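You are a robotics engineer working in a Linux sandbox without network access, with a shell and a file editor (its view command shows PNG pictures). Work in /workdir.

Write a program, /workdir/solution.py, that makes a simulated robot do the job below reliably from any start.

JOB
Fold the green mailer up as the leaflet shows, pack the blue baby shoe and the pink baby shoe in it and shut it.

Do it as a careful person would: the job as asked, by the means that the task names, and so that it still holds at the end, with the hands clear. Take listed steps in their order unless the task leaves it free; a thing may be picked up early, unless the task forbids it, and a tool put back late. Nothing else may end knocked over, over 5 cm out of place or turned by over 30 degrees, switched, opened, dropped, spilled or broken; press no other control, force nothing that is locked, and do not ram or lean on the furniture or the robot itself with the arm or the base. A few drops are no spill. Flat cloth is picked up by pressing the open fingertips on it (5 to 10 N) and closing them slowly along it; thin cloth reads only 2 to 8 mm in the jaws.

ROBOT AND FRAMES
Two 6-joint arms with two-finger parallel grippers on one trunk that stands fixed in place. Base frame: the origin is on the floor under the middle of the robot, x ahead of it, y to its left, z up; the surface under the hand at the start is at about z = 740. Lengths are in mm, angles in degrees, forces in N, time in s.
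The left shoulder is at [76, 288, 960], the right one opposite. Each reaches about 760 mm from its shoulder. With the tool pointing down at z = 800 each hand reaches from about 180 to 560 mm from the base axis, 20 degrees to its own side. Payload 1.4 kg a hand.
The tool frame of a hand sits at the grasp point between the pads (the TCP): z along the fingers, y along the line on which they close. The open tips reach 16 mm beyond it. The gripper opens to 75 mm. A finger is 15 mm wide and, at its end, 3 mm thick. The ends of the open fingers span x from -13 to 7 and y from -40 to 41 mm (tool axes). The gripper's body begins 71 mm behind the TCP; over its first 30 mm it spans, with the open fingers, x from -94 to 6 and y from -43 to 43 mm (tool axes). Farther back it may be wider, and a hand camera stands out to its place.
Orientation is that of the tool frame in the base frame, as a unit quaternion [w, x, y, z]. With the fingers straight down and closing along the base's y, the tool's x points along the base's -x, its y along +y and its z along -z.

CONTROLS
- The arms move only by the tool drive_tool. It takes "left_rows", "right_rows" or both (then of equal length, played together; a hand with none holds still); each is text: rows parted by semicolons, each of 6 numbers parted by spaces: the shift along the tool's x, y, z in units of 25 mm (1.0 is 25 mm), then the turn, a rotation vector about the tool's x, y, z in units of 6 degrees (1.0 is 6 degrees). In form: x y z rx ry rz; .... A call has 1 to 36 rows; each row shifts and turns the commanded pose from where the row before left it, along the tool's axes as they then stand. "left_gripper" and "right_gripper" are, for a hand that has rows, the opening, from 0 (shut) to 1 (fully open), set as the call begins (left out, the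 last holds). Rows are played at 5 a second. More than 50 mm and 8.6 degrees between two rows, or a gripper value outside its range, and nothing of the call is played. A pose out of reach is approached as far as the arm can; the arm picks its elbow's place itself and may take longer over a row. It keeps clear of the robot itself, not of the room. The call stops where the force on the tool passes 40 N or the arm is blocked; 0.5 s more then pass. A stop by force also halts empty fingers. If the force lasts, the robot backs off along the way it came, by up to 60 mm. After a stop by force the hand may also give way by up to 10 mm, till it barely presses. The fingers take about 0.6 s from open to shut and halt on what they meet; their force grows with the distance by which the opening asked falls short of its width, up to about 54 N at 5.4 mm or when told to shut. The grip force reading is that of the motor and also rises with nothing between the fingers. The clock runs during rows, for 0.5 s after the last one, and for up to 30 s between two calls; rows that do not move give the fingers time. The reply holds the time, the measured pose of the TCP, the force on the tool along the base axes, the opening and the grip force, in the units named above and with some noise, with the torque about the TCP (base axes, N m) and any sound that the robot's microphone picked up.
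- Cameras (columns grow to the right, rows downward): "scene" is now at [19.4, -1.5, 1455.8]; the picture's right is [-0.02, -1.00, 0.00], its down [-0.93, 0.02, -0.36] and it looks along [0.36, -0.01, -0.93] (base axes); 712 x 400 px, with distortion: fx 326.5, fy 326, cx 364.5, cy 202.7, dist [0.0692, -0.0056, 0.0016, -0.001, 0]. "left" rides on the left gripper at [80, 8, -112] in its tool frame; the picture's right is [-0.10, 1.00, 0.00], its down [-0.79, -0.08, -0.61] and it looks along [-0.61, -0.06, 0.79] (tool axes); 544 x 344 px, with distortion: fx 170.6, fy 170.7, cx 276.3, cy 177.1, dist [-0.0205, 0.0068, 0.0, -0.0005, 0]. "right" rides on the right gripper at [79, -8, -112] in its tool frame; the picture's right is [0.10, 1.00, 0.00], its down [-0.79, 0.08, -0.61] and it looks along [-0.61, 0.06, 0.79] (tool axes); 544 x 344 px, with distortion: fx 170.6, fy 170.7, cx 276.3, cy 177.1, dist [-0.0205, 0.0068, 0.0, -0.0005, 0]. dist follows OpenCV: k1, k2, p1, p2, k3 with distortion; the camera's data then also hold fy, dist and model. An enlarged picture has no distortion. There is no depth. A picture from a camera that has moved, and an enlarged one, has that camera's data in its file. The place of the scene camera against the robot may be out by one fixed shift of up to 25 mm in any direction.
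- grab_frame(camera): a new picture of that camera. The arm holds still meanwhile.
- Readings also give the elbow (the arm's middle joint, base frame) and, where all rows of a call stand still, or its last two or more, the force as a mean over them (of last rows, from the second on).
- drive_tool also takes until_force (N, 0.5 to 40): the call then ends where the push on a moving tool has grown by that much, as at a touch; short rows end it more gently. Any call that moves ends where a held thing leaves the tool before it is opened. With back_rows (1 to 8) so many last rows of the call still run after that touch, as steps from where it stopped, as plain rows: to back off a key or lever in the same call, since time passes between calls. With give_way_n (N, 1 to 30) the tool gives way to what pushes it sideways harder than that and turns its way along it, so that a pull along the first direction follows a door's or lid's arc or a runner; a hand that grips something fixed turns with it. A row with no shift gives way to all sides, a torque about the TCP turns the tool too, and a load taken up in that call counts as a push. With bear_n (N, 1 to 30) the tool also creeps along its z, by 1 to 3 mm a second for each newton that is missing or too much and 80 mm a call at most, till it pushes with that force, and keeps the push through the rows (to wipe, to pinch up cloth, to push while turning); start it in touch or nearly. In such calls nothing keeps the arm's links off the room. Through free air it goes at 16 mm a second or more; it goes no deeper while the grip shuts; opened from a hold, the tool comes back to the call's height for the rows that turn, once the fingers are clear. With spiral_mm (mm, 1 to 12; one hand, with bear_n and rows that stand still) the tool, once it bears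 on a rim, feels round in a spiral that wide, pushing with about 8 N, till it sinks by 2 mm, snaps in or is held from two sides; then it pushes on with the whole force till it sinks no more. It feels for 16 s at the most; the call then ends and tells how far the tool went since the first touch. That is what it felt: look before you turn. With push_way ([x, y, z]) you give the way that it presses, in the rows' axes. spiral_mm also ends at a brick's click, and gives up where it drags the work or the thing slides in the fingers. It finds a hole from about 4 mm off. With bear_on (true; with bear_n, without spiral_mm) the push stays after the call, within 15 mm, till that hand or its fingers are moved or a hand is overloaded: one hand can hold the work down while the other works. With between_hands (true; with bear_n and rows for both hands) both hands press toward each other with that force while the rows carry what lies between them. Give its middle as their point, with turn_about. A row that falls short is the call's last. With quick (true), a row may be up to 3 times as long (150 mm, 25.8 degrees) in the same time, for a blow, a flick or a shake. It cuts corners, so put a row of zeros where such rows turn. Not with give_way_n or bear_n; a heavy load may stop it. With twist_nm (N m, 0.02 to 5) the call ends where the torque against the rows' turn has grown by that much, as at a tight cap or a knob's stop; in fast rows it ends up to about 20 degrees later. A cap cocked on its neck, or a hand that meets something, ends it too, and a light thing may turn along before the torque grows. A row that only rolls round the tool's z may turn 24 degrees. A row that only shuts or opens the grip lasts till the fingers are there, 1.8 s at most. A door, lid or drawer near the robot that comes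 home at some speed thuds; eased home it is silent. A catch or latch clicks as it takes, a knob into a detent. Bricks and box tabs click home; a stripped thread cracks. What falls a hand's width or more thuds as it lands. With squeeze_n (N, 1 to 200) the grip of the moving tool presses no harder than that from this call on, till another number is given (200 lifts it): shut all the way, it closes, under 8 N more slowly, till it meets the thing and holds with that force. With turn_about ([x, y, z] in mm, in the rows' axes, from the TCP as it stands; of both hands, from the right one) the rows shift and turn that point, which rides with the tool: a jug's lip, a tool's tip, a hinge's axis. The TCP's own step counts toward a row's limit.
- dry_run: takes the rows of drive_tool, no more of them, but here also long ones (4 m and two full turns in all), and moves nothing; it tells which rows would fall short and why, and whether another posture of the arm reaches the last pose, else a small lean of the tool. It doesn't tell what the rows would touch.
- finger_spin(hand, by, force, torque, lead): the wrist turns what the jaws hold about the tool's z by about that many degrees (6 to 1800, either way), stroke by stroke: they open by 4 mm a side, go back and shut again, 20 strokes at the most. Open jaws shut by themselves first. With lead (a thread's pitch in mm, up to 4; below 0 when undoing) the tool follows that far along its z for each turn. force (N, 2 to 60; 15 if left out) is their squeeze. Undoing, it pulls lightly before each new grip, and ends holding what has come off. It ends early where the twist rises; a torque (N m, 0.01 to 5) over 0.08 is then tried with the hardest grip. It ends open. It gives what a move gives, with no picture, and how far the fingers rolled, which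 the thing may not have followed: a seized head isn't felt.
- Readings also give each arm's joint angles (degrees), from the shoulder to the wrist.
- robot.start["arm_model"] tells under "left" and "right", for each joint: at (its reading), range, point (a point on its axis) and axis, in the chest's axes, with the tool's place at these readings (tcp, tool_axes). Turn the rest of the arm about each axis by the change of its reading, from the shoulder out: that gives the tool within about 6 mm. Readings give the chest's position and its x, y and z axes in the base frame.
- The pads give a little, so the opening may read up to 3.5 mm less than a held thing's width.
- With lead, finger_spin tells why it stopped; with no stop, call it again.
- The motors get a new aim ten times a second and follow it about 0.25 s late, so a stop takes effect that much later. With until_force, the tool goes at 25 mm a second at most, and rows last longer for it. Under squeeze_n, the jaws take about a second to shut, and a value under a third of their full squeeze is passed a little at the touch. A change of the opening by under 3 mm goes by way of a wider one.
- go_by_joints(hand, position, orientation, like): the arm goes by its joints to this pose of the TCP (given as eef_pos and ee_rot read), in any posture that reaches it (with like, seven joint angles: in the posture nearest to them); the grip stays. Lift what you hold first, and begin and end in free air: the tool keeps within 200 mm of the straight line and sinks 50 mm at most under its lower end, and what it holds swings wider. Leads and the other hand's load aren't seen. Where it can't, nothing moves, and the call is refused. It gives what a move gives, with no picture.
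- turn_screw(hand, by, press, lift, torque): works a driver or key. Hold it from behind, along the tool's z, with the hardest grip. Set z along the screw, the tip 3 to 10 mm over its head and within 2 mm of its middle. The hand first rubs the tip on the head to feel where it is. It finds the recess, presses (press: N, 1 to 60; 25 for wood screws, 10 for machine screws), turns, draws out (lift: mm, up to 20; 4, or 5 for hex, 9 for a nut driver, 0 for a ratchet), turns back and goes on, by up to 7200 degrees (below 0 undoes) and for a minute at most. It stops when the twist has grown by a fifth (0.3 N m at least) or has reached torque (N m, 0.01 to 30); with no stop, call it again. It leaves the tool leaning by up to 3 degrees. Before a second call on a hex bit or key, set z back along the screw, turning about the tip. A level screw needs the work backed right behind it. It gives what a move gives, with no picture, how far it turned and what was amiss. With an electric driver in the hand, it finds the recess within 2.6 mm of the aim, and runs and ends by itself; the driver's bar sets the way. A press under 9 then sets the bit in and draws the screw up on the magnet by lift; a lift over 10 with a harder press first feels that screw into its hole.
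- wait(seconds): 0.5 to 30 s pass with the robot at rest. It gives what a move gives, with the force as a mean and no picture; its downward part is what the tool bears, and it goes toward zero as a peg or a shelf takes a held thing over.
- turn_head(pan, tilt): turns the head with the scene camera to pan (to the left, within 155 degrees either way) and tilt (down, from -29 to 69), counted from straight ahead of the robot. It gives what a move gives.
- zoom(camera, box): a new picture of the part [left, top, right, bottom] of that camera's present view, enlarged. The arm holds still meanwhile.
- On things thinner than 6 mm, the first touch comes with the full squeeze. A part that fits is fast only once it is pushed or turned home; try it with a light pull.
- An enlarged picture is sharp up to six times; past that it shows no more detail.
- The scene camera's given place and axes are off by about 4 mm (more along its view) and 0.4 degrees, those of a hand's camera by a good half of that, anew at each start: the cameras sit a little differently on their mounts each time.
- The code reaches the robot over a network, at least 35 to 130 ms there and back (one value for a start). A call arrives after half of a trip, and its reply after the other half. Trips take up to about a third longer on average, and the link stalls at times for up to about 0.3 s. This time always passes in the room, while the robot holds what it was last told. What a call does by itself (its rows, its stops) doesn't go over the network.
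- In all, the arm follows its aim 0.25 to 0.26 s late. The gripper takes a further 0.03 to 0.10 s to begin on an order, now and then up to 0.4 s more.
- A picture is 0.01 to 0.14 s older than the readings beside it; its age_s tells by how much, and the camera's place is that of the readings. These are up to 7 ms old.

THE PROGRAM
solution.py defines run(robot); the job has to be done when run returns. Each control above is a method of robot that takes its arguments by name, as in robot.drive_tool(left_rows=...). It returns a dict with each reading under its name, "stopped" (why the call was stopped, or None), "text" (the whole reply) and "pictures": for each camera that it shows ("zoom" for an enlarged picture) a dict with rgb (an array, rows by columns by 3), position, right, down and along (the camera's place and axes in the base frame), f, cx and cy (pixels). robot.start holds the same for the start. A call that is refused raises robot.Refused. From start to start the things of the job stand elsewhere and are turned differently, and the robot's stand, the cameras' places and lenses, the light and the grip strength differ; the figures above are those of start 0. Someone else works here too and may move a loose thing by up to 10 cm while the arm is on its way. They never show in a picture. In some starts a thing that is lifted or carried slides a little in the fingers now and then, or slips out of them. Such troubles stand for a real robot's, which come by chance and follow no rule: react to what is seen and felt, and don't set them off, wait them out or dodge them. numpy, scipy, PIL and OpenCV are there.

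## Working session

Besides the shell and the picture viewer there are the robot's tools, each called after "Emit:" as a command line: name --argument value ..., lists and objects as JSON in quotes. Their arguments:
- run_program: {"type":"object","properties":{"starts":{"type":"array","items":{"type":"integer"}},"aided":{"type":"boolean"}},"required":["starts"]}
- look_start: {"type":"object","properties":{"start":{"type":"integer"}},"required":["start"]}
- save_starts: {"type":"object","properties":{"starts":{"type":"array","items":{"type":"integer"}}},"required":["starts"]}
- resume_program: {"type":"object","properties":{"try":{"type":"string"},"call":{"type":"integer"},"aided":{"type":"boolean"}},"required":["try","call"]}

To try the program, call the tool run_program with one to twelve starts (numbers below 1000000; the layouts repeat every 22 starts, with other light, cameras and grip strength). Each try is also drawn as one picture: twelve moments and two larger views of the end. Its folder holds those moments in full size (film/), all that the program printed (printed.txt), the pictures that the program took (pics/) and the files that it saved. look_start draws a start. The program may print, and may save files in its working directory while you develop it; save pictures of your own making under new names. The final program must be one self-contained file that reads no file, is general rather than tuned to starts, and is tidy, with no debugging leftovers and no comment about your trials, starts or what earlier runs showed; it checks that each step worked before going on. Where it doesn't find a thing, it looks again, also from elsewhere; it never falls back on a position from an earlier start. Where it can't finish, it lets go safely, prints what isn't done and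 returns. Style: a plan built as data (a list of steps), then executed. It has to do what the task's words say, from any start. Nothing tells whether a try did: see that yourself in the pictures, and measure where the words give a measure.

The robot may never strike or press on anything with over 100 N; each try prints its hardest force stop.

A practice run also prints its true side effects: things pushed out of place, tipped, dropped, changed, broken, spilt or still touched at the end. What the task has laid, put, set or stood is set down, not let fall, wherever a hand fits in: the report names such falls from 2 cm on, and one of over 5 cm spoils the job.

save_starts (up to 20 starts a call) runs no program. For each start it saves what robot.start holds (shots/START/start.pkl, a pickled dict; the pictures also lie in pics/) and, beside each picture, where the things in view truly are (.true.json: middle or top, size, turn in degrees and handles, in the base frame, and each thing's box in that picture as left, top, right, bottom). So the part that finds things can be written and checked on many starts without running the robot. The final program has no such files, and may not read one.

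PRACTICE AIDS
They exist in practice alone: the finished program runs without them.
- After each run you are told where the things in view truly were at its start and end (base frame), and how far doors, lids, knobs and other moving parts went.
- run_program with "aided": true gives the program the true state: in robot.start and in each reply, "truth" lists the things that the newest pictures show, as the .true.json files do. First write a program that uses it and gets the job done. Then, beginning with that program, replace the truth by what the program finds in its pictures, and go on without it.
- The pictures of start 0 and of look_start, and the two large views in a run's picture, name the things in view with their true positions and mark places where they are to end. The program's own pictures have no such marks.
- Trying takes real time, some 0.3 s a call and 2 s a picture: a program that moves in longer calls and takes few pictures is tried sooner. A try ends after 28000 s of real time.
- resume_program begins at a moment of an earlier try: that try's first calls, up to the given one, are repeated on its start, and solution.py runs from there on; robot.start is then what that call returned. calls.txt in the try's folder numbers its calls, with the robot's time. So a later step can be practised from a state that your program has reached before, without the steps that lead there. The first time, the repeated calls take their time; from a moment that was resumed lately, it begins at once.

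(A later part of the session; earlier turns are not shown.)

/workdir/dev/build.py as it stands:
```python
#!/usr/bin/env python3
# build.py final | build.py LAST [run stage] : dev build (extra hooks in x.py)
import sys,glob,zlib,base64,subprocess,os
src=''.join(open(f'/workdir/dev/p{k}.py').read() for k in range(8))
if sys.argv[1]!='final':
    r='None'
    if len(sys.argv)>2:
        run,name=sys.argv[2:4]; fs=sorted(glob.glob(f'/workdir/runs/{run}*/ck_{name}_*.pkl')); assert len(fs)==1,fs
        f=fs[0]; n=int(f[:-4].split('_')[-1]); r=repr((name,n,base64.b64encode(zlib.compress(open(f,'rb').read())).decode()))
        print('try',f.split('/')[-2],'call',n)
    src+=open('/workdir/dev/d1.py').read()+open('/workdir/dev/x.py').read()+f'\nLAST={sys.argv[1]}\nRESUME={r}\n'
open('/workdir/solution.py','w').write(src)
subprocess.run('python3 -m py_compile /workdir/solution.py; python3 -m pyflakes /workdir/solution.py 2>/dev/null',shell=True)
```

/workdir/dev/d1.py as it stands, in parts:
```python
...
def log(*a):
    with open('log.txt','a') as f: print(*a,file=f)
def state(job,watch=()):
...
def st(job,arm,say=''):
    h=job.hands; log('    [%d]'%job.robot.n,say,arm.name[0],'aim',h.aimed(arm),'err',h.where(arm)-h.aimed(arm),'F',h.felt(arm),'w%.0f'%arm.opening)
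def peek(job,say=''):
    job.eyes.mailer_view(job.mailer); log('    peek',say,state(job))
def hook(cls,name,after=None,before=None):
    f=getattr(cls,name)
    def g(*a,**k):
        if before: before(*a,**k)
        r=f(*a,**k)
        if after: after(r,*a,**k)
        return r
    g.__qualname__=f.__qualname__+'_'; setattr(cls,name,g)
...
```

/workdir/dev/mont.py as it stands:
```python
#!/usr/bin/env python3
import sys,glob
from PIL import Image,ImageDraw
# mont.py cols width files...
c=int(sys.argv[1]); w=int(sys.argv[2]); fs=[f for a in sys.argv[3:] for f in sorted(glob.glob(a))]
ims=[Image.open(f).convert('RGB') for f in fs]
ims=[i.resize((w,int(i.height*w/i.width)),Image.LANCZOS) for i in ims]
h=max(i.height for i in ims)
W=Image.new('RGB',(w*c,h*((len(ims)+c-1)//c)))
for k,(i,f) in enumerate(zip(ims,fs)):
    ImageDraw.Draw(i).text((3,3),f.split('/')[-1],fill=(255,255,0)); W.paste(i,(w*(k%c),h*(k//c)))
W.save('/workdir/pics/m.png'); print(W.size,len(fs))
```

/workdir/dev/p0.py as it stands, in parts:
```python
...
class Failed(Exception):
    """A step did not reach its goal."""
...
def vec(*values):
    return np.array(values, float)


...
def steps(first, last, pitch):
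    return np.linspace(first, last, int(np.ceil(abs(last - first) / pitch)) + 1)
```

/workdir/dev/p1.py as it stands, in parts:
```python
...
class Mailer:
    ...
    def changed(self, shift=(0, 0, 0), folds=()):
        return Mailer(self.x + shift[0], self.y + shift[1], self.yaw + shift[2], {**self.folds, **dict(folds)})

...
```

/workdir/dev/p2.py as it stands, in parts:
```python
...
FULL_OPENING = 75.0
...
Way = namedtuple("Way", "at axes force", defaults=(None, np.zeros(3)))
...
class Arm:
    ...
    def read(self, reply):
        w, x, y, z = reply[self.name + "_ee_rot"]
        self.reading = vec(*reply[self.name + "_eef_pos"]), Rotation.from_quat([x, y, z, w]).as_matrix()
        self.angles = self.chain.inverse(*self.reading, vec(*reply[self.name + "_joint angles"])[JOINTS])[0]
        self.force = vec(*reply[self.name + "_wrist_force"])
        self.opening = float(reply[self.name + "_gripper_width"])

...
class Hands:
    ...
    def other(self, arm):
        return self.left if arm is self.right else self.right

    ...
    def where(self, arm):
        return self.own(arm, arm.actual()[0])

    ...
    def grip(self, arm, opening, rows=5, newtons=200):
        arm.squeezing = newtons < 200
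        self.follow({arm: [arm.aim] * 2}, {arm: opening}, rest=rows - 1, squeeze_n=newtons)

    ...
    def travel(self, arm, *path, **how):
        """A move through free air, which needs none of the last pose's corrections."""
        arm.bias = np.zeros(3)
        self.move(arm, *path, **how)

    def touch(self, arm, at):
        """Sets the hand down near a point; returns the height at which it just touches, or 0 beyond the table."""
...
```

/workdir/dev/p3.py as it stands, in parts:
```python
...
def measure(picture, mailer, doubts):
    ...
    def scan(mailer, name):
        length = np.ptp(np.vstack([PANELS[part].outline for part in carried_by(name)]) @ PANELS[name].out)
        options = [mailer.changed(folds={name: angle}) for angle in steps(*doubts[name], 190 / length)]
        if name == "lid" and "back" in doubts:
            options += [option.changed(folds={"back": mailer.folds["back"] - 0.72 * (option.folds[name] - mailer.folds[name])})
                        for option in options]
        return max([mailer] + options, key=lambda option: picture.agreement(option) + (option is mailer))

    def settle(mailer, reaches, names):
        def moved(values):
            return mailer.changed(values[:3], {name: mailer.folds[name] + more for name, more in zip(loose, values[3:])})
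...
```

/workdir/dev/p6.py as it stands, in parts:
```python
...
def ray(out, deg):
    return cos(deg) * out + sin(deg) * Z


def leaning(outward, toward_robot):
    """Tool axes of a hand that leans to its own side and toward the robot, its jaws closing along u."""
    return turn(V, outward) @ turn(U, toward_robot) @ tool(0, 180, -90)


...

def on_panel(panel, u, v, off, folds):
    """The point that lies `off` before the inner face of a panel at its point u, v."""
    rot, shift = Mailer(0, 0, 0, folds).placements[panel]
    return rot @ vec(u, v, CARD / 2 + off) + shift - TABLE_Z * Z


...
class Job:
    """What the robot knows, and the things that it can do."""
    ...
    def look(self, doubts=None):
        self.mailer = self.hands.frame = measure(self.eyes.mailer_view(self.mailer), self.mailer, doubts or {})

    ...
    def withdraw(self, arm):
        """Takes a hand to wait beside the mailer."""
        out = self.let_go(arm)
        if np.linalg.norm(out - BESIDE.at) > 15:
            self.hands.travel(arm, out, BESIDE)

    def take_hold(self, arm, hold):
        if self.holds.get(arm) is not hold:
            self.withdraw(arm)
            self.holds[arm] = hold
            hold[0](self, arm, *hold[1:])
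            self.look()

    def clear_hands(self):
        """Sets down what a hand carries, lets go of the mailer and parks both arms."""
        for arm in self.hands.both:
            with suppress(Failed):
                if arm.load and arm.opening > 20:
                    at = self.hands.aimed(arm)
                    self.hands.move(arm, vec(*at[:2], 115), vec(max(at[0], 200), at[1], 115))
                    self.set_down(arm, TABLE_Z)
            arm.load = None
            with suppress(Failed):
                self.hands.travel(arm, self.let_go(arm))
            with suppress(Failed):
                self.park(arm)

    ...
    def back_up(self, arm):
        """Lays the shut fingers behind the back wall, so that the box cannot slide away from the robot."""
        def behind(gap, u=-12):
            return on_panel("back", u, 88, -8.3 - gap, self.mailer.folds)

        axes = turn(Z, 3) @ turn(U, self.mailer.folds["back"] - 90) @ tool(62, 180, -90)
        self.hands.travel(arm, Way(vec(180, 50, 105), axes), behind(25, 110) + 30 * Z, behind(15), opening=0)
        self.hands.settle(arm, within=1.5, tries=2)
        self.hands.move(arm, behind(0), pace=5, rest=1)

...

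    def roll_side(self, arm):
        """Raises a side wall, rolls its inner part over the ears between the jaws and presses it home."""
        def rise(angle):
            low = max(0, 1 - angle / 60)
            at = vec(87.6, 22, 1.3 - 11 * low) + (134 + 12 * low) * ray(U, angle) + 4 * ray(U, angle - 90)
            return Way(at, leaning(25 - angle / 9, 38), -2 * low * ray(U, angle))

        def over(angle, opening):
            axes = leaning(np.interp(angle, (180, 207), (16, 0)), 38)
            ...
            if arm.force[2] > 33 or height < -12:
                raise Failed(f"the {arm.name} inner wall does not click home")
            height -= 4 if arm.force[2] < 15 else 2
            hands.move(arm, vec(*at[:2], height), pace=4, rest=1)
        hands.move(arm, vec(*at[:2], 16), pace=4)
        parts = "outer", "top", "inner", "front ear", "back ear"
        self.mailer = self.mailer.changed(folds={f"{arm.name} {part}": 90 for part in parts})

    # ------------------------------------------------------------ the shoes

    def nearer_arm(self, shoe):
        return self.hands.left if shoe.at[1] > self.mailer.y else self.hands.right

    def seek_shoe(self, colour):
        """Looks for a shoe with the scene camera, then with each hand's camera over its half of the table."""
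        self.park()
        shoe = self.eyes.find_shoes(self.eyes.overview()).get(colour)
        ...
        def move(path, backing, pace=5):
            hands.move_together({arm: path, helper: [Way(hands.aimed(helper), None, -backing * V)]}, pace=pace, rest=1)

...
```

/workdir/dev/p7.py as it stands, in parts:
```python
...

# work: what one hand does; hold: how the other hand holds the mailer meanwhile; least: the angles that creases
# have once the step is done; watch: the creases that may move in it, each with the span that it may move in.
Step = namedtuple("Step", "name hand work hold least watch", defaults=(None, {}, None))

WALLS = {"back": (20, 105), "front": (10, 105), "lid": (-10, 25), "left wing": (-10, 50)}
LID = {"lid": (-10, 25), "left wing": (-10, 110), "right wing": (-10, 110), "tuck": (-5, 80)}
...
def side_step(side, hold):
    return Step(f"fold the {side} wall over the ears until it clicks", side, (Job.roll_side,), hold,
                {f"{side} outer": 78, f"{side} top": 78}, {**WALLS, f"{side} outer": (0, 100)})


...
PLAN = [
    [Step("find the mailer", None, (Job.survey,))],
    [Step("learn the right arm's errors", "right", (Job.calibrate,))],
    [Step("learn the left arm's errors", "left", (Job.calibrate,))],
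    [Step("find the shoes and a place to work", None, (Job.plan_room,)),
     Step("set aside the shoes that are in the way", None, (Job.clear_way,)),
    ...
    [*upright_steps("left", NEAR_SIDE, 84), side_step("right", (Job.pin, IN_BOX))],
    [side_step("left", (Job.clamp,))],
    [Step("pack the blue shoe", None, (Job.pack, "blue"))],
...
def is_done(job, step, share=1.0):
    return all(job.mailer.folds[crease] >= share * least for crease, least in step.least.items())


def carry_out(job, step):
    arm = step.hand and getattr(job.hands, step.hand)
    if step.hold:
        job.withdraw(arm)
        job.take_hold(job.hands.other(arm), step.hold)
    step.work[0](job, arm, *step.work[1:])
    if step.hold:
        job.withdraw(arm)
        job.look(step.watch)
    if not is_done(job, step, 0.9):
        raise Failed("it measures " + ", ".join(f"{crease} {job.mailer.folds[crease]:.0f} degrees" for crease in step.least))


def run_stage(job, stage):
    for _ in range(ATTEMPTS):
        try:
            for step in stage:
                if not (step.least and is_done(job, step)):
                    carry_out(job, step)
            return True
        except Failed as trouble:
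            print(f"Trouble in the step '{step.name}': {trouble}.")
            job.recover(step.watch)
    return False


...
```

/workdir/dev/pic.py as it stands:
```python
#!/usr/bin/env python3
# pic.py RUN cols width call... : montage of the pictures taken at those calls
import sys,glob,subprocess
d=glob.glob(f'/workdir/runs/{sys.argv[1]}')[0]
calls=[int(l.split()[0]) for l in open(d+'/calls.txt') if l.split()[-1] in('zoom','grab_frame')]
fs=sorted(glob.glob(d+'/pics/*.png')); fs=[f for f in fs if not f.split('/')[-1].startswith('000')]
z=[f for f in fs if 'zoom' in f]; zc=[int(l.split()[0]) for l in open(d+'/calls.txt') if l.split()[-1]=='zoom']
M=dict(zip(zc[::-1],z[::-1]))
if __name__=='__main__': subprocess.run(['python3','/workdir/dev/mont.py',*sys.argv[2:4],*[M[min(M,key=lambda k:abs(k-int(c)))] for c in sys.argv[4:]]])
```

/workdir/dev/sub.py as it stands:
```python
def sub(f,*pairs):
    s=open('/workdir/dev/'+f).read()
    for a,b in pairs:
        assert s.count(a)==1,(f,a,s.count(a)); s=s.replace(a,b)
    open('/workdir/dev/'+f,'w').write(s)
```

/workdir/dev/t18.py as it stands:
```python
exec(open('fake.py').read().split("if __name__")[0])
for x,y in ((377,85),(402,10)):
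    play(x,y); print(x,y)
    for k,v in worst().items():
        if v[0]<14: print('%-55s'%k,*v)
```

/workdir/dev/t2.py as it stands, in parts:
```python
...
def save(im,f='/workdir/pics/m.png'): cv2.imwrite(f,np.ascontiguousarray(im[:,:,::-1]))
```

```bash
cd /workdir/runs; ls 074_start14 074_start14/film; ls 074_start14/pics | tail -22; grep -E "roll_side|seat|clamp" 072_start14/trace.txt | tail -n +27 | sed -E 's/ q\[[^]]*\]//g' | tr -s ' ' | cut -c1-170
```

```text
074_start14:
calls.txt
film
film.png
log.txt
pics
printed.txt
solution.py
trace.txt

074_start14/film:
00_0s.png
01_42s.png
02_81s.png
03_109s.png
04_159s.png
05_225s.png
06_313s.png
07_438s.png
08_623s.png
09_746s.png
10_880s.png
11_947s.png
452_zoom.json
452_zoom.png
457_scene.json
457_scene.png
458_zoom.json
458_zoom.png
459_zoom.json
459_zoom.png
462_zoom.json
462_zoom.png
479_zoom.json
479_zoom.png
481_zoom.json
481_zoom.png
482_zoom.json
482_zoom.png
483_zoom.json
483_zoom.png
488_zoom.json
488_zoom.png
366 837.5 take_hold>clamp | l [227.1 -16.3 125. ] e[0.6 1.6 -0.8] F[0.1 -0.2 -0.1] w0 | r [84.6 -12. 97. ] e[-0.9 0.4 -0.1] F[2. -0.6 0.9] w35 
367 839.0 take_hold>clamp | l [227.1 -16.3 125. ] e[0.6 1.6 -0.8] F[-0.4 0.2 0.3] w0 | r [84.6 -12. 47. ] e[1.4 -1.4 -3.1] F[0.8 0.5 0.9] w35 
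368 840.0 clamp>settle | l [227.1 -16.3 125. ] e[0.6 1.6 -0.8] F[0.8 -1.1 0.5] w0 | r [84.6 -12. 47. ] e[-0.2 0.9 -1. ] F[0.6 0.2 -0.9] w35 
369 844.0 clamp>grip | l [227.1 -16.3 125. ] e[0.5 1.5 -0.8] F[0.1 0. -0.1] w0 | r [84.6 -12. 47. ] e[-1.2 2.4 0.1] F[0.3 0.6 0.8] w9 
370 845.4 take_hold>clamp | l [227.1 -16.3 125. ] e[0.5 1.5 -0.8] F[0.2 -0.1 0. ] w0 | r [84.6 -12. 47. ] e[-1.2 1.2 -1.6] F[0.4 -1.3 12.7] w9 
372 848.3 roll_side | l [255. 22. 25.] e[-0.5 -6.4 -1.9] F[-0.1 -0.3 0.6] w0 | r [84.7 -11.9 47. ] e[-1.1 1.3 -1.6] F[-0.6 -0.7 10.1] w9 
373 849.5 roll_side>touch | l [252. 22. 12.6] e[-0.4 0.3 0.7] F[1.3 1. 1. ] w0 | r [84.7 -11.9 47. ] e[-1.1 1.3 -1.6] F[0.8 -0.8 10.2] w9 
374 850.8 roll_side>touch | l [252. 22. 6.6] e[-1.2 -0.2 0.3] F[0.4 -0.5 1.6] w0 | r [84.7 -11.9 47. ] e[-1.1 1.3 -1.6] F[0.2 -1.2 9.4] w9 
375 852.2 roll_side>touch | l [252. 22. 2.6] e[-1. 0.1 1.4] F[0.3 -0.6 1.4] w0 | r [84.7 -11.9 47. ] e[-1.1 1.3 -1.6] F[0.9 -0.1 10.3] w9 
376 853.6 roll_side>touch | l [252. 22. -1.4] e[-1.4 -0.1 4.2] F[8.9 -12.3 22.9] w0 | r [84.7 -11.9 47. ] e[-1.2 1.5 -1.6] F[0. 1.1 8.4] w9 
377 860.3 roll_side | l [79.7 22. 126.9] e[3.1 0.4 0.1] F[3.3 -2.6 1.3] w0 | r [84.7 -11.9 47. ] e[0.2 2.3 -1.7] F[0.2 -0.7 8.6] w9 
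378 861.2 roll_side | l [78.6 22. 118. ] e[3.1 0.7 0.9] F[1.6 -0.4 2.3] w36 | r [84.7 -11.9 47. ] e[0.2 2.3 -1.7] F[0.7 -0.7 8.7] w9 
379 862.4 roll_side | l [77.6 22. 99. ] e[-0.1 1.5 2.6] F[0.1 -0.7 1.7] w75 | r [84.7 -11.9 47. ] e[0.1 2.3 -1.7] F[-0.7 0. 8. ] w9 
380 864.6 roll_side | l [63. 22. 67.7] e[1.1 1.2 1.2] F[0.7 -0.6 3.1] w75 | r [84.7 -11.9 47. ] e[-0. 2.3 -1.7] F[-0.3 -1.4 9.2] w9 
381 866.2 roll_side | l [70. 22. 52.1] e[-7.9 4.9 3.7] F[2.3 -0.9 1.5] w75 | r [84.7 -11.9 47. ] e[-0. 2.4 -1.7] F[-0.3 -1.4 8.6] w9 
382 867.6 roll_side>grip | l [70. 22. 52.1] e[-6.7 4.7 3.7] F[1.5 -2.2 1.7] w60 | r [84.7 -11.9 47. ] e[-0. 2.4 -1.7] F[-0.1 -1.4 9.8] w9 
383 868.8 roll_side | l [63.4 22. 51. ] e[-4.5 3.9 3.3] F[2.1 -1.3 0.9] w60 | r [84.7 -11.9 47. ] e[-0. 2.4 -1.7] F[-0. -0.3 9.1] w9 
384 870.1 roll_side>grip | l [63.4 22. 51. ] e[0.4 3.8 2.5] F[2.3 -1.4 2.3] w45 | r [84.7 -11.9 47. ] e[0.1 2.4 -1.7] F[-0.2 -0.4 8.5] w9 
385 871.7 roll_side | l [64.7 22. 38.6] e[0.2 2.8 4. ] F[0.2 -0.5 3.9] w45 | r [84.7 -11.9 47. ] e[0.1 2.4 -1.7] F[-0.1 -1.4 8.6] w9 
386 873.6 roll_side>grip | l [64.7 22. 38.6] e[2.3 3.3 3. ] F[2.7 -2. 1.3] w38 | r [84.7 -11.9 47. ] e[1.4 2.5 -1.5] F[1.3 -2.4 10. ] w9 
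387 875.2 roll_side | l [74.8 22. 27.4] e[-5.2 4.3 3.8] F[-0.8 -0.2 2.8] w38 | r [84.7 -11.9 47. ] e[1.4 2.5 -1.5] F[0.5 -1.3 9.2] w9 
388 877.3 roll_side>grip | l [74.8 22. 27.4] e[4.3 2.7 2.3] F[2. -0.1 2.4] w9 | r [84.7 -11.9 47. ] e[1.7 2.4 -1.8] F[1.5 -1.7 9.6] w9 
389 878.6 roll_side>grip | l [74.8 22. 27.4] e[4. 2.7 2. ] F[2.8 -0.5 3.1] w10 | r [84.7 -11.9 47. ] e[1.7 2.4 -1.8] F[0.8 -2.5 9. ] w9 
390 880.0 roll_side>seat | l [78.8 24.7 18. ] e[2.5 3.5 4.2] F[1. -2.4 6.6] w9 | r [84.7 -11.9 47. ] e[1.7 2.4 -1.8] F[1.1 -0.5 9.4] w9 
391 881.2 roll_side>seat | l [78.8 24.7 14. ] e[2.3 3.8 5.4] F[1. -1.5 7.7] w9 | r [84.7 -11.9 47. ] e[1.7 2.4 -1.8] F[0.3 -1.2 8.8] w9 
392 882.4 roll_side>seat | l [78.8 24.7 10. ] e[2.3 4.1 7.3] F[3.1 -7.1 18.5] w9 | r [84.7 -11.9 47. ] e[1.5 2.4 -1.8] F[0.6 -0.2 6.4] w9 
393 883.4 roll_side>seat | l [78.8 24.7 8. ] e[2.6 4. 8.5] F[2.9 -6. 21.8] w9 | r [84.7 -11.9 47. ] e[1.5 2.4 -1.8] F[0.6 -0.6 7.4] w9 
394 884.4 roll_side>seat | l [78.8 24.7 6. ] e[2.9 4.5 9.8] F[2.6 -8.5 24.8] w9 | r [84.7 -11.9 47. ] e[1.5 2.4 -1.8] F[0.4 -0. 6.5] w9 
395 885.5 roll_side>seat | l [78.8 24.7 4. ] e[3.1 4.3 10.2] F[3.8 -10.7 30.7] w10 | r [84.7 -11.9 47. ] e[1.4 2.4 -1.9] F[0.8 -0.2 6.5] w9 heard: click, click
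396 886.9 roll_side>seat | l [78.8 24.7 16. ] e[1.4 5.1 1.8] F[-0.5 0.7 1. ] w10 | r [84.7 -11.9 47. ] e[1.7 2.4 -1.8] F[1.3 -3.1 11.4] w9 
```

```bash
cd /workdir/runs; python3 - <<'EOF'
from PIL import Image
a=Image.open('074_start14/film/10_880s.png'); print(a.size)
import glob
b=Image.open(glob.glob('072_start14/film/10_*')[0])
W,H=a.size
box=(int(W*.3),int(H*.25),int(W*.75),int(H*.8))
ims=[i.convert('RGB').crop(box) for i in (a,b)]
ims+=[Image.open('074_start14/pics/452_zoom.png').convert('RGB')]
ims=[i.resize((int(i.width*400/i.height),400)) for i in ims]
o=Image.new('RGB',(sum(i.width for i in ims),400)); x=0
for i in ims: o.paste(i,(x,0)); x+=i.width
o.save('/workdir/pics/m.png')
EOF
sed -n '370,401p' 074_start14/calls.txt | tr '\n' ';' | tr -s ' '; echo; sed -n '370,401p' 072_start14/calls.txt | tr '\n' ';' | tr -s ' '
```

```text
(640, 400)
370 843.4 s drive_tool;371 843.4 s zoom;372 846.2 s drive_tool;373 847.4 s drive_tool;374 848.8 s drive_tool;375 850.2 s drive_tool;376 851.6 s drive_tool;377 858.2 s drive_tool;378 859.2 s drive_tool;379 860.4 s drive_tool;380 862.6 s drive_tool;381 864.2 s drive_tool;382 865.5 s drive_tool;383 866.7 s drive_tool;384 868.1 s drive_tool;385 869.7 s drive_tool;386 870.9 s drive_tool;387 872.5 s drive_tool;388 874.7 s drive_tool;389 876.1 s drive_tool;390 877.5 s drive_tool;391 878.7 s drive_tool;392 879.9 s drive_tool;393 880.8 s drive_tool;394 882.3 s drive_tool;395 883.5 s drive_tool;396 884.8 s drive_tool;397 886.6 s drive_tool;398 889.7 s drive_tool;399 889.7 s zoom;400 890.9 s drive_tool;401 892.7 s drive_tool;
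370 845.4 s drive_tool;371 845.5 s zoom;372 848.3 s drive_tool;373 849.5 s drive_tool;374 850.8 s drive_tool;375 852.2 s drive_tool;376 853.6 s drive_tool;377 860.3 s drive_tool;378 861.2 s drive_tool;379 862.4 s drive_tool;380 864.6 s drive_tool;381 866.2 s drive_tool;382 867.6 s drive_tool;383 868.8 s drive_tool;384 870.1 s drive_tool;385 871.7 s drive_tool;386 873.6 s drive_tool;387 875.2 s drive_tool;388 877.3 s drive_tool;389 878.6 s drive_tool;390 880.0 s drive_tool;391 881.2 s drive_tool;392 882.4 s drive_tool;393 883.4 s drive_tool;394 884.4 s drive_tool;395 885.5 s drive_tool;396 886.9 s drive_tool;397 888.7 s drive_tool;398 891.7 s drive_tool;399 891.8 s zoom;400 903.6 s drive_tool;401 903.6 s grab_frame;
```

View /workdir/pics/m.png

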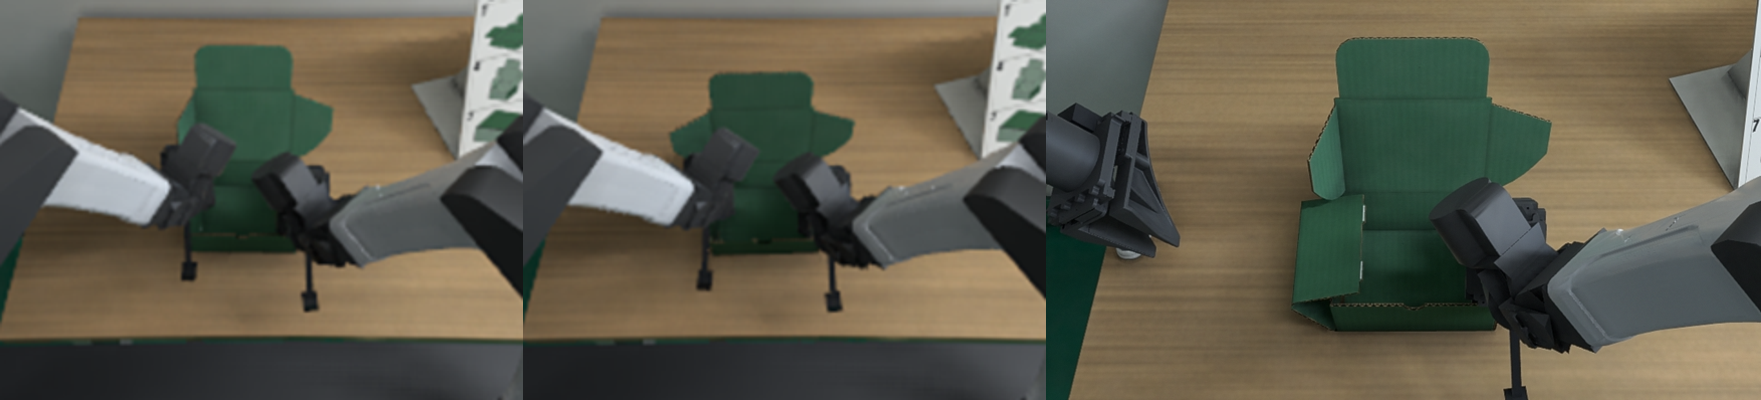

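```bash
cd /workdir/dev; cat > s1.py <<'EOF'
from sub import sub
s=open('p6.py').read()
a=s.index('    def roll_side(self'); b=s.index('    # ------------------------------------------------------------ the shoes')
s=s[:a]+'''    def lay_wing(self, arm):
        """Pushes the wing back in line with the lid, out of the way of the side that is to rise."""
        def swing(angle):
            return on_panel("right wing", 120, 200, 6, {**self.mailer.folds, "right wing": angle})

        first = self.mailer.folds[f"{arm.name} wing"] + 25
        self.hands.travel(arm, Way(vec(170, -20, 140), leaning(25, 38)), vec(swing(first)[0], -5, 140), swing(first), opening=0)
        self.hands.move(arm, *map(swing, steps(first, -8, 10)), pace=10, rest=2)
        self.hands.move(arm, swing(20), vec(170, 0, 140))

    def raise_side(self, arm):
        """Raises a side and swings its inner part over the ears, opening the jaws around it."""
        def rise(angle):
            low = max(0, 1 - angle / 60)
            at = vec(87.6, 22, 1.3 - 11 * low) + (134 + 12 * low) * ray(U, angle) + 4 * ray(U, angle - 90)
            return Way(at, leaning(25 - angle / 9, 38), -2 * low * ray(U, angle))

        hands = self.hands
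        hands.travel(arm, Way(vec(260, 22, 90), leaning(25, 38)), vec(255, 22, 25), opening=0)
        floor = hands.touch(arm, vec(252, 22, 0)) + 2
        hands.move(arm, vec(252, 22, floor), vec(232, 22, floor), *map(rise, steps(8, 85, 7)), astride(100, 0), pace=12, rest=1)
        for angle, opening in ((120, 36), (145, 75)):
            hands.move(arm, astride(angle, opening), opening=opening, pace=8)
        hands.move(arm, *map(astride, steps(150, 180, 10)), pace=8, rest=1)

    def gather_side(self, arm):
        """Takes a side that has sprung half open between the jaws again."""
        over = astride(180)
        self.hands.travel(arm, Way(over.at + vec(70, 0, 55), over.axes), opening=FULL_OPENING)
        self.hands.move(arm, *[over.at + vec(u, 0, z) for u, z in ((52, 25), (45, 0), (20, 0), (0, 0))], pace=8, rest=1)

    def roll_side(self, arm):
        """Rolls the inner part of a side down between the jaws and presses it home."""
        hands, helper, folds = self.hands, self.hands.other(arm), self.mailer.folds
        hold = self.holds[helper]
        (self.gather_side if folds[f"{arm.name} top"] + folds[f"{arm.name} inner"] > 75 else self.raise_side)(arm)
        if hold[0] is Job.pin:
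            self.withdraw(helper)
        hands.move(arm, *map(astride, steps(180, 205, 10)), pace=8, rest=1)
        for angle, opening in ((207, 60), (222, 45), (240, 38)):
            hands.grip(arm, opening, 3)
            hands.move(arm, astride(angle, opening), pace=4, rest=1)
        if not any(self.seat(arm, squeeze) for squeeze in (5, 9, 18)):
            self.take_hold(helper, hold)
            hands.grip(arm, FULL_OPENING)
            hands.move(arm, *map(astride, (205, 180)), astride(180).at + vec(45, 0, 50), pace=10)
            self.mailer = self.mailer.changed(folds={f"{arm.name} top": 45})
            raise Failed(f"the {arm.name} inner wall does not click home")
        parts = "outer", "top", "inner", "front ear", "back ear"
        self.mailer = self.mailer.changed(folds={f"{arm.name} {part}": 90 for part in parts})

    def seat(self, arm, squeeze):
        """Pinches the double wall and presses on its ridge with the gripper's body; tells whether the tabs clicked."""
        hands = self.hands
        hands.grip(arm, 0, 6)
        hands.grip(arm, 0, 4, squeeze)
        if arm.opening > 11:
            return False
        at, height, hands.heard = hands.where(arm), 22, ""
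        while "click" not in hands.heard and np.linalg.norm(arm.force) < 35 and height > -12:
            height -= 4 if arm.force[2] < 12 else 2
            hands.move(arm, vec(*at[:2], height), pace=4, rest=1)
        hands.move(arm, vec(*at[:2], 16), pace=4)
        return "click" in hands.heard

'''+s[b:]
open('p6.py','w').write(s)
sub('p6.py',('''def on_panel(panel''','''def astride(angle, opening=FULL_OPENING):
    """The pose in which the inner of the open fingers holds a side's inner part at an angle over its upright wall."""
    axes = leaning(np.interp(angle, (180, 207), (16, 0)), 38)
    pushing = vec(85, 22, 74) + np.interp(angle, (100, 180, 230), (53, 58, 55)) * ray(U, angle)
    pushing += np.interp(angle, (180, 230), (4, 2)) * ray(U, angle - 90)
    return Way(pushing + opening / 2 * axes[:, 1] * np.sign(axes[0, 1]), axes)


def on_panel(panel'''),
('''        for arm in self.hands.both:
            with suppress(Failed):
                if arm.load''','''        for arm in sorted(self.hands.both, key=self.holds.__contains__):
            with suppress(Failed):
                if arm.load'''))
sub('p7.py',('''# work: what one hand does; hold: how the other hand holds the mailer meanwhile; least: the angles that creases
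# have once the step is done; watch: the creases that may move in it, each with the span that it may move in.
Step = namedtuple("Step", "name hand work hold least watch", defaults=(None, {}, None))''',
'''# work: what one hand does; hold: how the other hand holds the mailer meanwhile; least and most: the angles that creases
# have once the step is done; watch: the creases that may move in it, each with the span that it may move in.
Step = namedtuple("Step", "name hand work hold least watch most", defaults=(None, {}, None, {}))'''),
('''{**WALLS, f"{side} outer": (0, 100)})''','''{**WALLS, f"{side} outer": (0, 100), f"{side} inner": (0, 130)})'''),
('"left wing": (-10, 50)}','"left wing": (-10, 100)}'),
('''    [side_step("left", (Job.clamp,))],''','''    [Step("lay the left wing back", "left", (Job.lay_wing,), (Job.clamp,), {}, WALLS, {"left wing": 8}),
     side_step("left", (Job.clamp,))],'''),
('''    return all(job.mailer.folds[crease] >= share * least for crease, least in step.least.items())''',
'''    folds = job.mailer.folds
    return (all(folds[crease] >= share * least for crease, least in step.least.items())
            and all(folds[crease] * share <= most for crease, most in step.most.items()))'''),
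('''degrees" for crease in step.least))''','''degrees"
                                                for crease in {**step.least, **step.most}))'''),
('if not (step.least and is_done(job, step)):','if not (step.hold and is_done(job, step)):'))
EOF
python3 s1.py; cat > x.py <<'EOF'
ATTEMPTS=1
hook(Job,'set_down',lambda r,j,a,f: (st(j,a),peek(j)))
def prepare(job):
    PLAN.insert(15,PLAN[14])
    job.mailer=job.mailer.changed(folds={'left outer':0,'left top':0,'left inner':15})
    job.look(PLAN[14][1].watch); log(state(job))
EOF
python3 t18.py; ./build.py None 072_start14 15
```

```text
377 85
park                                                    6 l 4 [ 312.5  119.3 1001.6]
fold the back wall up                                   8 l 4 [469.9 279.6 888.6]
turn the left front ear inward                          11 l 4 [333.3 347.3 864.2]
fold the left wing                                      7 l 6 [353.1 289.4 875.9]
fold the tuck                                           2 l 4 [427.  279.1 852.5]
shut the lid                                            2 l 4 [427.  279.1 852.5]
402 10
park                                                    6 l 4 [ 312.5  119.3 1001.6]
try 072_start14 call 399
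```

Emit:
resume_program --try "072_start14" --call 399 --aided true

```text
start 14: the program ran to its end; ended at 947 s after 18 calls; force stops 0; side effects: none; picture: runs/075_start14/film.png
truly, at the start (base frame, mm): green mailer middle [502.0, -160.0, 741.0], turned 19.0 degrees; blue baby shoe middle [343.0, 278.0, 768.0], turned -44.0 degrees; green mailer inside top [500.0, -156.0, 743.0], turned 19.0 degrees; pink baby shoe middle [305.0, -538.0, 768.0], turned -23.0 degrees; yellow duster middle [355.0, -700.0, 757.0]; green mailer left lid wing middle [337.0, -6.0, 741.0], turned to 0.0 degrees (shut 90.0, open 0.0); green mailer left back ear middle [362.0, -104.0, 741.0], turned to 0.0 degrees (shut 90.0, open 0.0); green mailer lid middle [436.0, 28.0, 741.0], turned to -0.0 degrees (shut 90.0, open 0.0); green mailer tuck flap middle [405.0, 118.0, 741.0], turned to -0.0 degrees (shut 90.0, open 0.0); green mailer back wall middle [469.0, -65.0, 741.0], turned to -0.0 degrees (shut 90.0, open 0.0); green mailer left wall top middle [346.0, -214.0, 741.0], turned to 0.0 degrees (shut 90.0, open 0.0); green mailer left inner wall middle [309.0, -227.0, 741.0], turned to 0.0 degrees (shut 90.0, open 0.0); green mailer left outer wall middle [384.0, -201.0, 741.0], turned to 0.0 degrees (shut 90.0, open 0.0); green mailer right lid wing middle [535.0, 63.0, 741.0], turned to 0.0 degrees (shut 90.0, open 0.0); green mailer right back ear middle [577.0, -29.0, 741.0], turned to 0.0 degrees (shut 90.0, open 0.0); green mailer left front ear middle [427.0, -291.0, 741.0], turned to -0.0 degrees (shut 90.0, open 0.0)
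truly, at the end (base frame, mm): green mailer middle [389.0, 3.0, 741.0], turned -89.0 degrees; blue baby shoe middle [471.0, 338.0, 768.0], turned -1.0 degrees; green mailer inside top [393.0, 3.0, 743.0], turned -89.0 degrees; pink baby shoe middle [305.0, -538.0, 768.0], turned -23.0 degrees; yellow duster middle [355.0, -700.0, 757.0]; green mailer left wall top middle [387.0, 137.0, 802.0], turned to 42.8 degrees (shut 90.0, open 0.0); green mailer left inner wall middle [388.0, 104.0, 821.0], turned to 60.3 degrees (shut 90.0, open 0.0); green mailer left lid wing middle [462.0, 105.0, 878.0], turned to 31.0 degrees (shut 90.0, open 0.0); green mailer left outer wall middle [388.0, 114.0, 770.0], turned to 51.1 degrees (shut 90.0, open 0.0); green mailer left front ear middle [352.0, 88.0, 777.0], turned to 89.4 degrees (shut 90.0, open 0.0); leaflet middle [655.0, -570.0, 873.0], turned -75.0 degrees; green mailer right lid wing middle [479.0, -100.0, 875.0], turned to 0.1 degrees (shut 90.0, open 0.0); green mailer right wall top middle [391.0, -82.0, 815.0], turned to 75.4 degrees (shut 90.0, open 0.0); green mailer left back ear middle [427.0, 92.0, 780.0], turned to 83.1 degrees (shut 90.0, open 0.0); green mailer right outer wall middle [391.0, -85.0, 778.0], turned to 89.8 degrees (shut 90.0, open 0.0); green mailer right inner wall middle [391.0, -78.0, 780.0], turned to 103.9 degrees (shut 90.0, open 0.0)
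truly, parts that move: green mailer left lid wing turns from 90 (shut) to 0 (open) degrees: 0 at the start, 0 to 68.7 on the way, 31 at the end; green mailer left back ear turns from 90 (shut) to 0 (open) degrees: 0 at the start, 0 to 83.2 on the way, 83.1 at the end; green mailer lid turns from 90 (shut) to 0 (open) degrees: -0 at the start, -10.4 to -0 on the way, -8.3 at the end; green mailer tuck flap turns from 90 (shut) to 0 (open) degrees: -0 at the start, -0 to 0.1 on the way, 0.1 at the end; green mailer back wall turns from 90 (shut) to 0 (open) degrees: -0 at the start, -0 to 83.7 on the way, 83.7 at the end; green mailer left wall top turns from 90 (shut) to 0 (open) degrees: 0 at the start, 0 to 43.8 on the way, 42.8 at the end; green mailer left inner wall turns from 90 (shut) to 0 (open) degrees: 0 at the start, 0 to 61.5 on the way, 60.3 at the end; green mailer left outer wall turns from 90 (shut) to 0 (open) degrees: 0 at the start, 0 to 51.4 on the way, 51.1 at the end
Trouble in the step 'lay the left wing back': it measures left wing 33 degrees.
gave up at 15
```

```bash
cd /workdir/runs; cat 075*/log.txt | tr -s ' ' | cut -c1-230
```

```text
[400 0s] 387,9,-90 d(-5,5,-0) fro=90/89 bac=84/84 lid=-8/-8 Rinn=90/104 LBear=90/90 Lwin=69/69 Lout=99/99 Ltop=0/44 Linn=16/62
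 FAILED lay the left wing back :: it measures left wing 33 degrees [] [405 915s] 387,9,-90 d(-4,5,-1) Lwin=33/31
 [405] l aim [229.8 -17.6 125. ] err [ 0.2 9.1 -1.6] F [ 0.1 -3.2 -0.7] w0
 [405] r aim [ 81.9 -12.2 47. ] err [ 0.5 2.6 -1.6] F [0.2 0.1 5.5] w9
 peek [406 915s] 387,9,-90 d(-4,5,-1)
```

```bash
cd /workdir/dev; cat > s1.py <<'EOF'
from sub import sub
sub('p3.py',('''                        for option in options]
        return max([mailer] + options''','''                        for option in options]
        if name.endswith("outer"):
            sprung = {name.replace("outer", "top"): 43, name.replace("outer", "inner"): 65}
            options += [option.changed(folds=sprung) for option in options if 40 < option.folds[name] < 62]
        return max([mailer] + options'''))
EOF
python3 s1.py; cat > x.py <<'EOF'
ATTEMPTS=1
hook(Job,'set_down',lambda r,j,a,f: (st(j,a),peek(j)))
def prepare(job):
    PLAN.insert(15,PLAN[14][1:])
    job.mailer=job.mailer.changed(folds={'left outer':0,'left top':0,'left inner':15})
    job.look(PLAN[14][1].watch); log(state(job))
EOF
./build.py None 072_start14 15
```

```text
try 072_start14 call 399
```

Emit:
resume_program --try "072_start14" --call 399 --aided true

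```text
start 14: the program ran to its end; ended at 980 s after 39 calls; force stops 0; side effects: none; picture: runs/076_start14/film.png
truly, at the start (base frame, mm): green mailer middle [502.0, -160.0, 741.0], turned 19.0 degrees; blue baby shoe middle [343.0, 278.0, 768.0], turned -44.0 degrees; green mailer inside top [500.0, -156.0, 743.0], turned 19.0 degrees; pink baby shoe middle [305.0, -538.0, 768.0], turned -23.0 degrees; yellow duster middle [355.0, -700.0, 757.0]; green mailer left lid wing middle [337.0, -6.0, 741.0], turned to 0.0 degrees (shut 90.0, open 0.0); green mailer left back ear middle [362.0, -104.0, 741.0], turned to 0.0 degrees (shut 90.0, open 0.0); green mailer lid middle [436.0, 28.0, 741.0], turned to -0.0 degrees (shut 90.0, open 0.0); green mailer tuck flap middle [405.0, 118.0, 741.0], turned to -0.0 degrees (shut 90.0, open 0.0); green mailer back wall middle [469.0, -65.0, 741.0], turned to -0.0 degrees (shut 90.0, open 0.0); green mailer left wall top middle [346.0, -214.0, 741.0], turned to 0.0 degrees (shut 90.0, open 0.0); green mailer left inner wall middle [309.0, -227.0, 741.0], turned to 0.0 degrees (shut 90.0, open 0.0); green mailer left outer wall middle [384.0, -201.0, 741.0], turned to 0.0 degrees (shut 90.0, open 0.0); green mailer right lid wing middle [535.0, 63.0, 741.0], turned to 0.0 degrees (shut 90.0, open 0.0); green mailer right back ear middle [577.0, -29.0, 741.0], turned to 0.0 degrees (shut 90.0, open 0.0); green mailer left front ear middle [427.0, -291.0, 741.0], turned to -0.0 degrees (shut 90.0, open 0.0)
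truly, at the end (base frame, mm): green mailer middle [391.0, 3.0, 741.0], turned -90.0 degrees; blue baby shoe middle [471.0, 338.0, 768.0], turned -1.0 degrees; green mailer inside top [395.0, 3.0, 743.0], turned -90.0 degrees; pink baby shoe middle [305.0, -538.0, 768.0], turned -23.0 degrees; yellow duster middle [355.0, -700.0, 757.0]; green mailer left wall top middle [391.0, 125.0, 809.0], turned to 43.5 degrees (shut 90.0, open 0.0); green mailer left inner wall middle [391.0, 90.0, 821.0], turned to 60.8 degrees (shut 90.0, open 0.0); green mailer left outer wall middle [391.0, 109.0, 774.0], turned to 61.3 degrees (shut 90.0, open 0.0); green mailer left lid wing middle [454.0, 89.0, 881.0], turned to 71.5 degrees (shut 90.0, open 0.0); green mailer left front ear middle [356.0, 88.0, 777.0], turned to 89.6 degrees (shut 90.0, open 0.0); leaflet middle [655.0, -570.0, 873.0], turned -75.0 degrees; green mailer right wall top middle [392.0, -82.0, 815.0], turned to 74.2 degrees (shut 90.0, open 0.0); green mailer right lid wing middle [480.0, -101.0, 875.0], turned to 0.1 degrees (shut 90.0, open 0.0); green mailer left back ear middle [430.0, 91.0, 780.0], turned to 84.4 degrees (shut 90.0, open 0.0); green mailer right outer wall middle [392.0, -85.0, 778.0], turned to 89.8 degrees (shut 90.0, open 0.0); green mailer right inner wall middle [392.0, -78.0, 780.0], turned to 105.0 degrees (shut 90.0, open 0.0)
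truly, parts that move: green mailer left lid wing turns from 90 (shut) to 0 (open) degrees: 0 at the start, 0 to 78.3 on the way, 71.5 at the end; green mailer left back ear turns from 90 (shut) to 0 (open) degrees: 0 at the start, 0 to 90.2 on the way, 84.4 at the end; green mailer lid turns from 90 (shut) to 0 (open) degrees: -0 at the start, -8.6 to -0 on the way, -8.6 at the end; green mailer tuck flap turns from 90 (shut) to 0 (open) degrees: -0 at the start, -0 to 0.1 on the way, 0.1 at the end; green mailer back wall turns from 90 (shut) to 0 (open) degrees: -0 at the start, -0 to 83.7 on the way, 83.6 at the end; green mailer left wall top turns from 90 (shut) to 0 (open) degrees: 0 at the start, 0 to 64.7 on the way, 43.5 at the end; green mailer left inner wall turns from 90 (shut) to 0 (open) degrees: 0 at the start, 0 to 90.9 on the way, 60.8 at the end; green mailer left outer wall turns from 90 (shut) to 0 (open) degrees: 0 at the start, 0 to 90.3 on the way, 61.3 at the end
Trouble in the step 'fold the left wall over the ears until it clicks': the left inner wall does not click home.
gave up at 15
```

```bash
cd /workdir/runs; cat 076*/log.txt | tr -s ' ' | cut -c1-230
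```

```text
[400 0s] 387,9,-90 d(-5,5,0) fro=90/89 bac=84/84 lid=-7/-8 Rinn=90/104 LBear=90/90 Lwin=69/69 Lout=60/60 Ltop=43/44 Linn=65/62
 FAILED fold the left wall over the ears until it clicks :: the left inner wall does not click home [] [426 951s] 385,9,-89 d(-4,5,-0) Rtop=90/76
 [426] l aim [108. 22. 117.7] err [-2.8 4.8 -0.7] F [-0.7 0.7 -0.9] w75
 [426] r aim [ 85.1 -10.5 47. ] err [-0.4 2.2 -0.9] F [-0.2 -0.1 8.9] w9
 peek [427 951s] 385,9,-89 d(-6,6,1) LBear=90/84
```

```bash
cd /workdir/runs; grep -E "roll_side|seat|gather" 076*/trace.txt | awk -F'|' '{print $1 "|" $2}' | sed -E 's/ q\[[^]]*\]//g' | tr -s ' ' | cut -c1-120; cd ../dev; ./pic.py '076*' 2 700 400 427
```

```text
410 920.7 roll_side>gather_side | l [133. 22. 122.7] e[-3.2 -5.8 -3.1] F[-0.3 0.7 1. ] w75 
411 924.7 roll_side>gather_side | l [63. 22. 67.7] e[0.8 1. 0.5] F[2.2 -1.7 1.7] w75 
412 926.3 roll_side | l [70. 22. 52.1] e[-5.1 5.1 4.6] F[1.6 -2.3 3.8] w75 
413 927.7 roll_side>grip | l [70. 22. 52.1] e[-2.6 5.1 4.2] F[0.4 -0.9 3.8] w60 
414 928.9 roll_side | l [63.4 22. 51. ] e[-1.2 3.7 2.5] F[2.7 -1.5 1.2] w60 
415 930.5 roll_side>grip | l [63.4 22. 51. ] e[1.5 3.3 2.2] F[3. -1.7 2.5] w45 
416 932.0 roll_side | l [64.7 22. 38.6] e[1.6 3. 3.4] F[0.8 -1.1 5.5] w45 
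417 934.0 roll_side>grip | l [64.7 22. 38.6] e[3.3 2.9 2.6] F[2. 0.6 2.1] w37 
418 936.1 roll_side | l [74.8 22. 27.4] e[-2.6 4.2 3.9] F[1.2 -3.2 4.7] w38 
419 938.1 seat>grip | l [74.8 22. 27.4] e[-0.2 3.9 3.9] F[0.1 -4.7 3.7] w33 
420 939.5 seat>grip | l [74.8 22. 27.4] e[-1.2 3.9 3.7] F[-0.8 -1.8 4.3] w35 
421 941.2 seat>grip | l [74.8 22. 27.4] e[-0.5 3.9 3.7] F[-2.4 -2.6 4.4] w34 
422 943.1 seat>grip | l [74.8 22. 27.4] e[-1.9 3.9 3.8] F[1.2 -3. 3.8] w34 
423 944.9 seat>grip | l [74.8 22. 27.4] e[-1.4 3.6 3.9] F[-1.6 -3. 3.2] w33 
424 946.3 seat>grip | l [74.8 22. 27.4] e[-1. 4. 4.] F[-2.8 -2.8 5.2] w34 
425 948.1 roll_side>grip | l [74.8 22. 27.4] e[-2.6 3.8 3.5] F[0.9 -0.6 2.4] w75 
426 951.3 roll_side | l [108. 22. 117.7] e[-2.8 4.8 -0.7] F[-0.7 0.7 -0.9] w75 
(1400, 391) 2
```

View /workdir/pics/m.png

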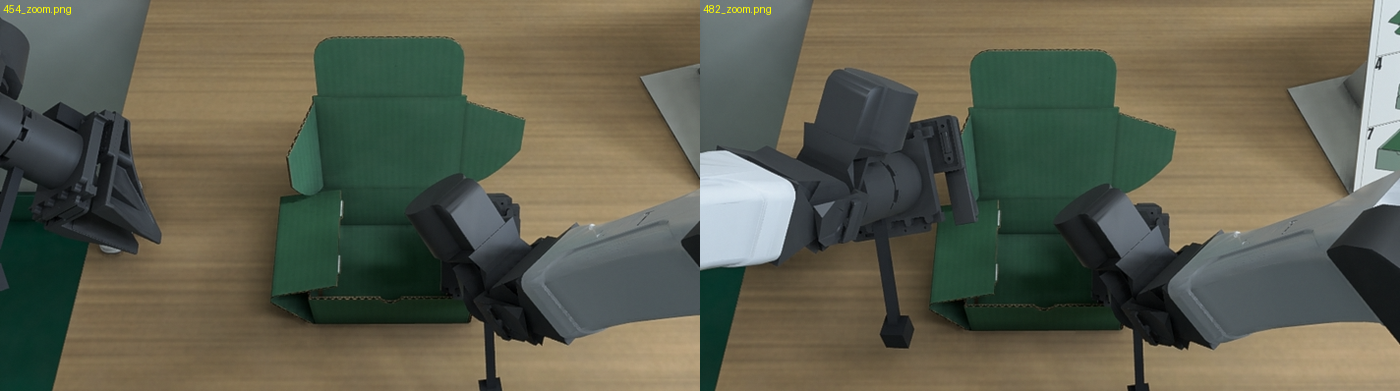

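```bash
cd /workdir/dev; cat > s1.py <<'EOF'
from sub import sub
sub('p6.py',('Way(vec(180, 50, 105), axes), behind(25, 110) + 30 * Z, behind(15)','vec(180, 50, 115), Way(behind(25, 110) + 30 * Z, axes), behind(15)'))
EOF
python3 s1.py; python3 t18.py; cat > x.py <<'EOF'
ATTEMPTS=2
hook(Job,'set_down',lambda r,j,a,f: f>741 and (st(j,a),peek(j)))
EOF
./build.py None
```

```text
377 85
park                                                    6 l 4 [ 312.5  119.3 1001.6]
fold the back wall up                                   8 l 4 [469.9 279.6 888.6]
turn the left front ear inward                          11 l 4 [333.3 347.3 864.2]
fold the left wing                                      7 l 6 [353.1 289.4 875.9]
fold the tuck                                           3 l 4 [461.1 245.7 857.3]
402 10
park                                                    6 l 4 [ 312.5  119.3 1001.6]
```

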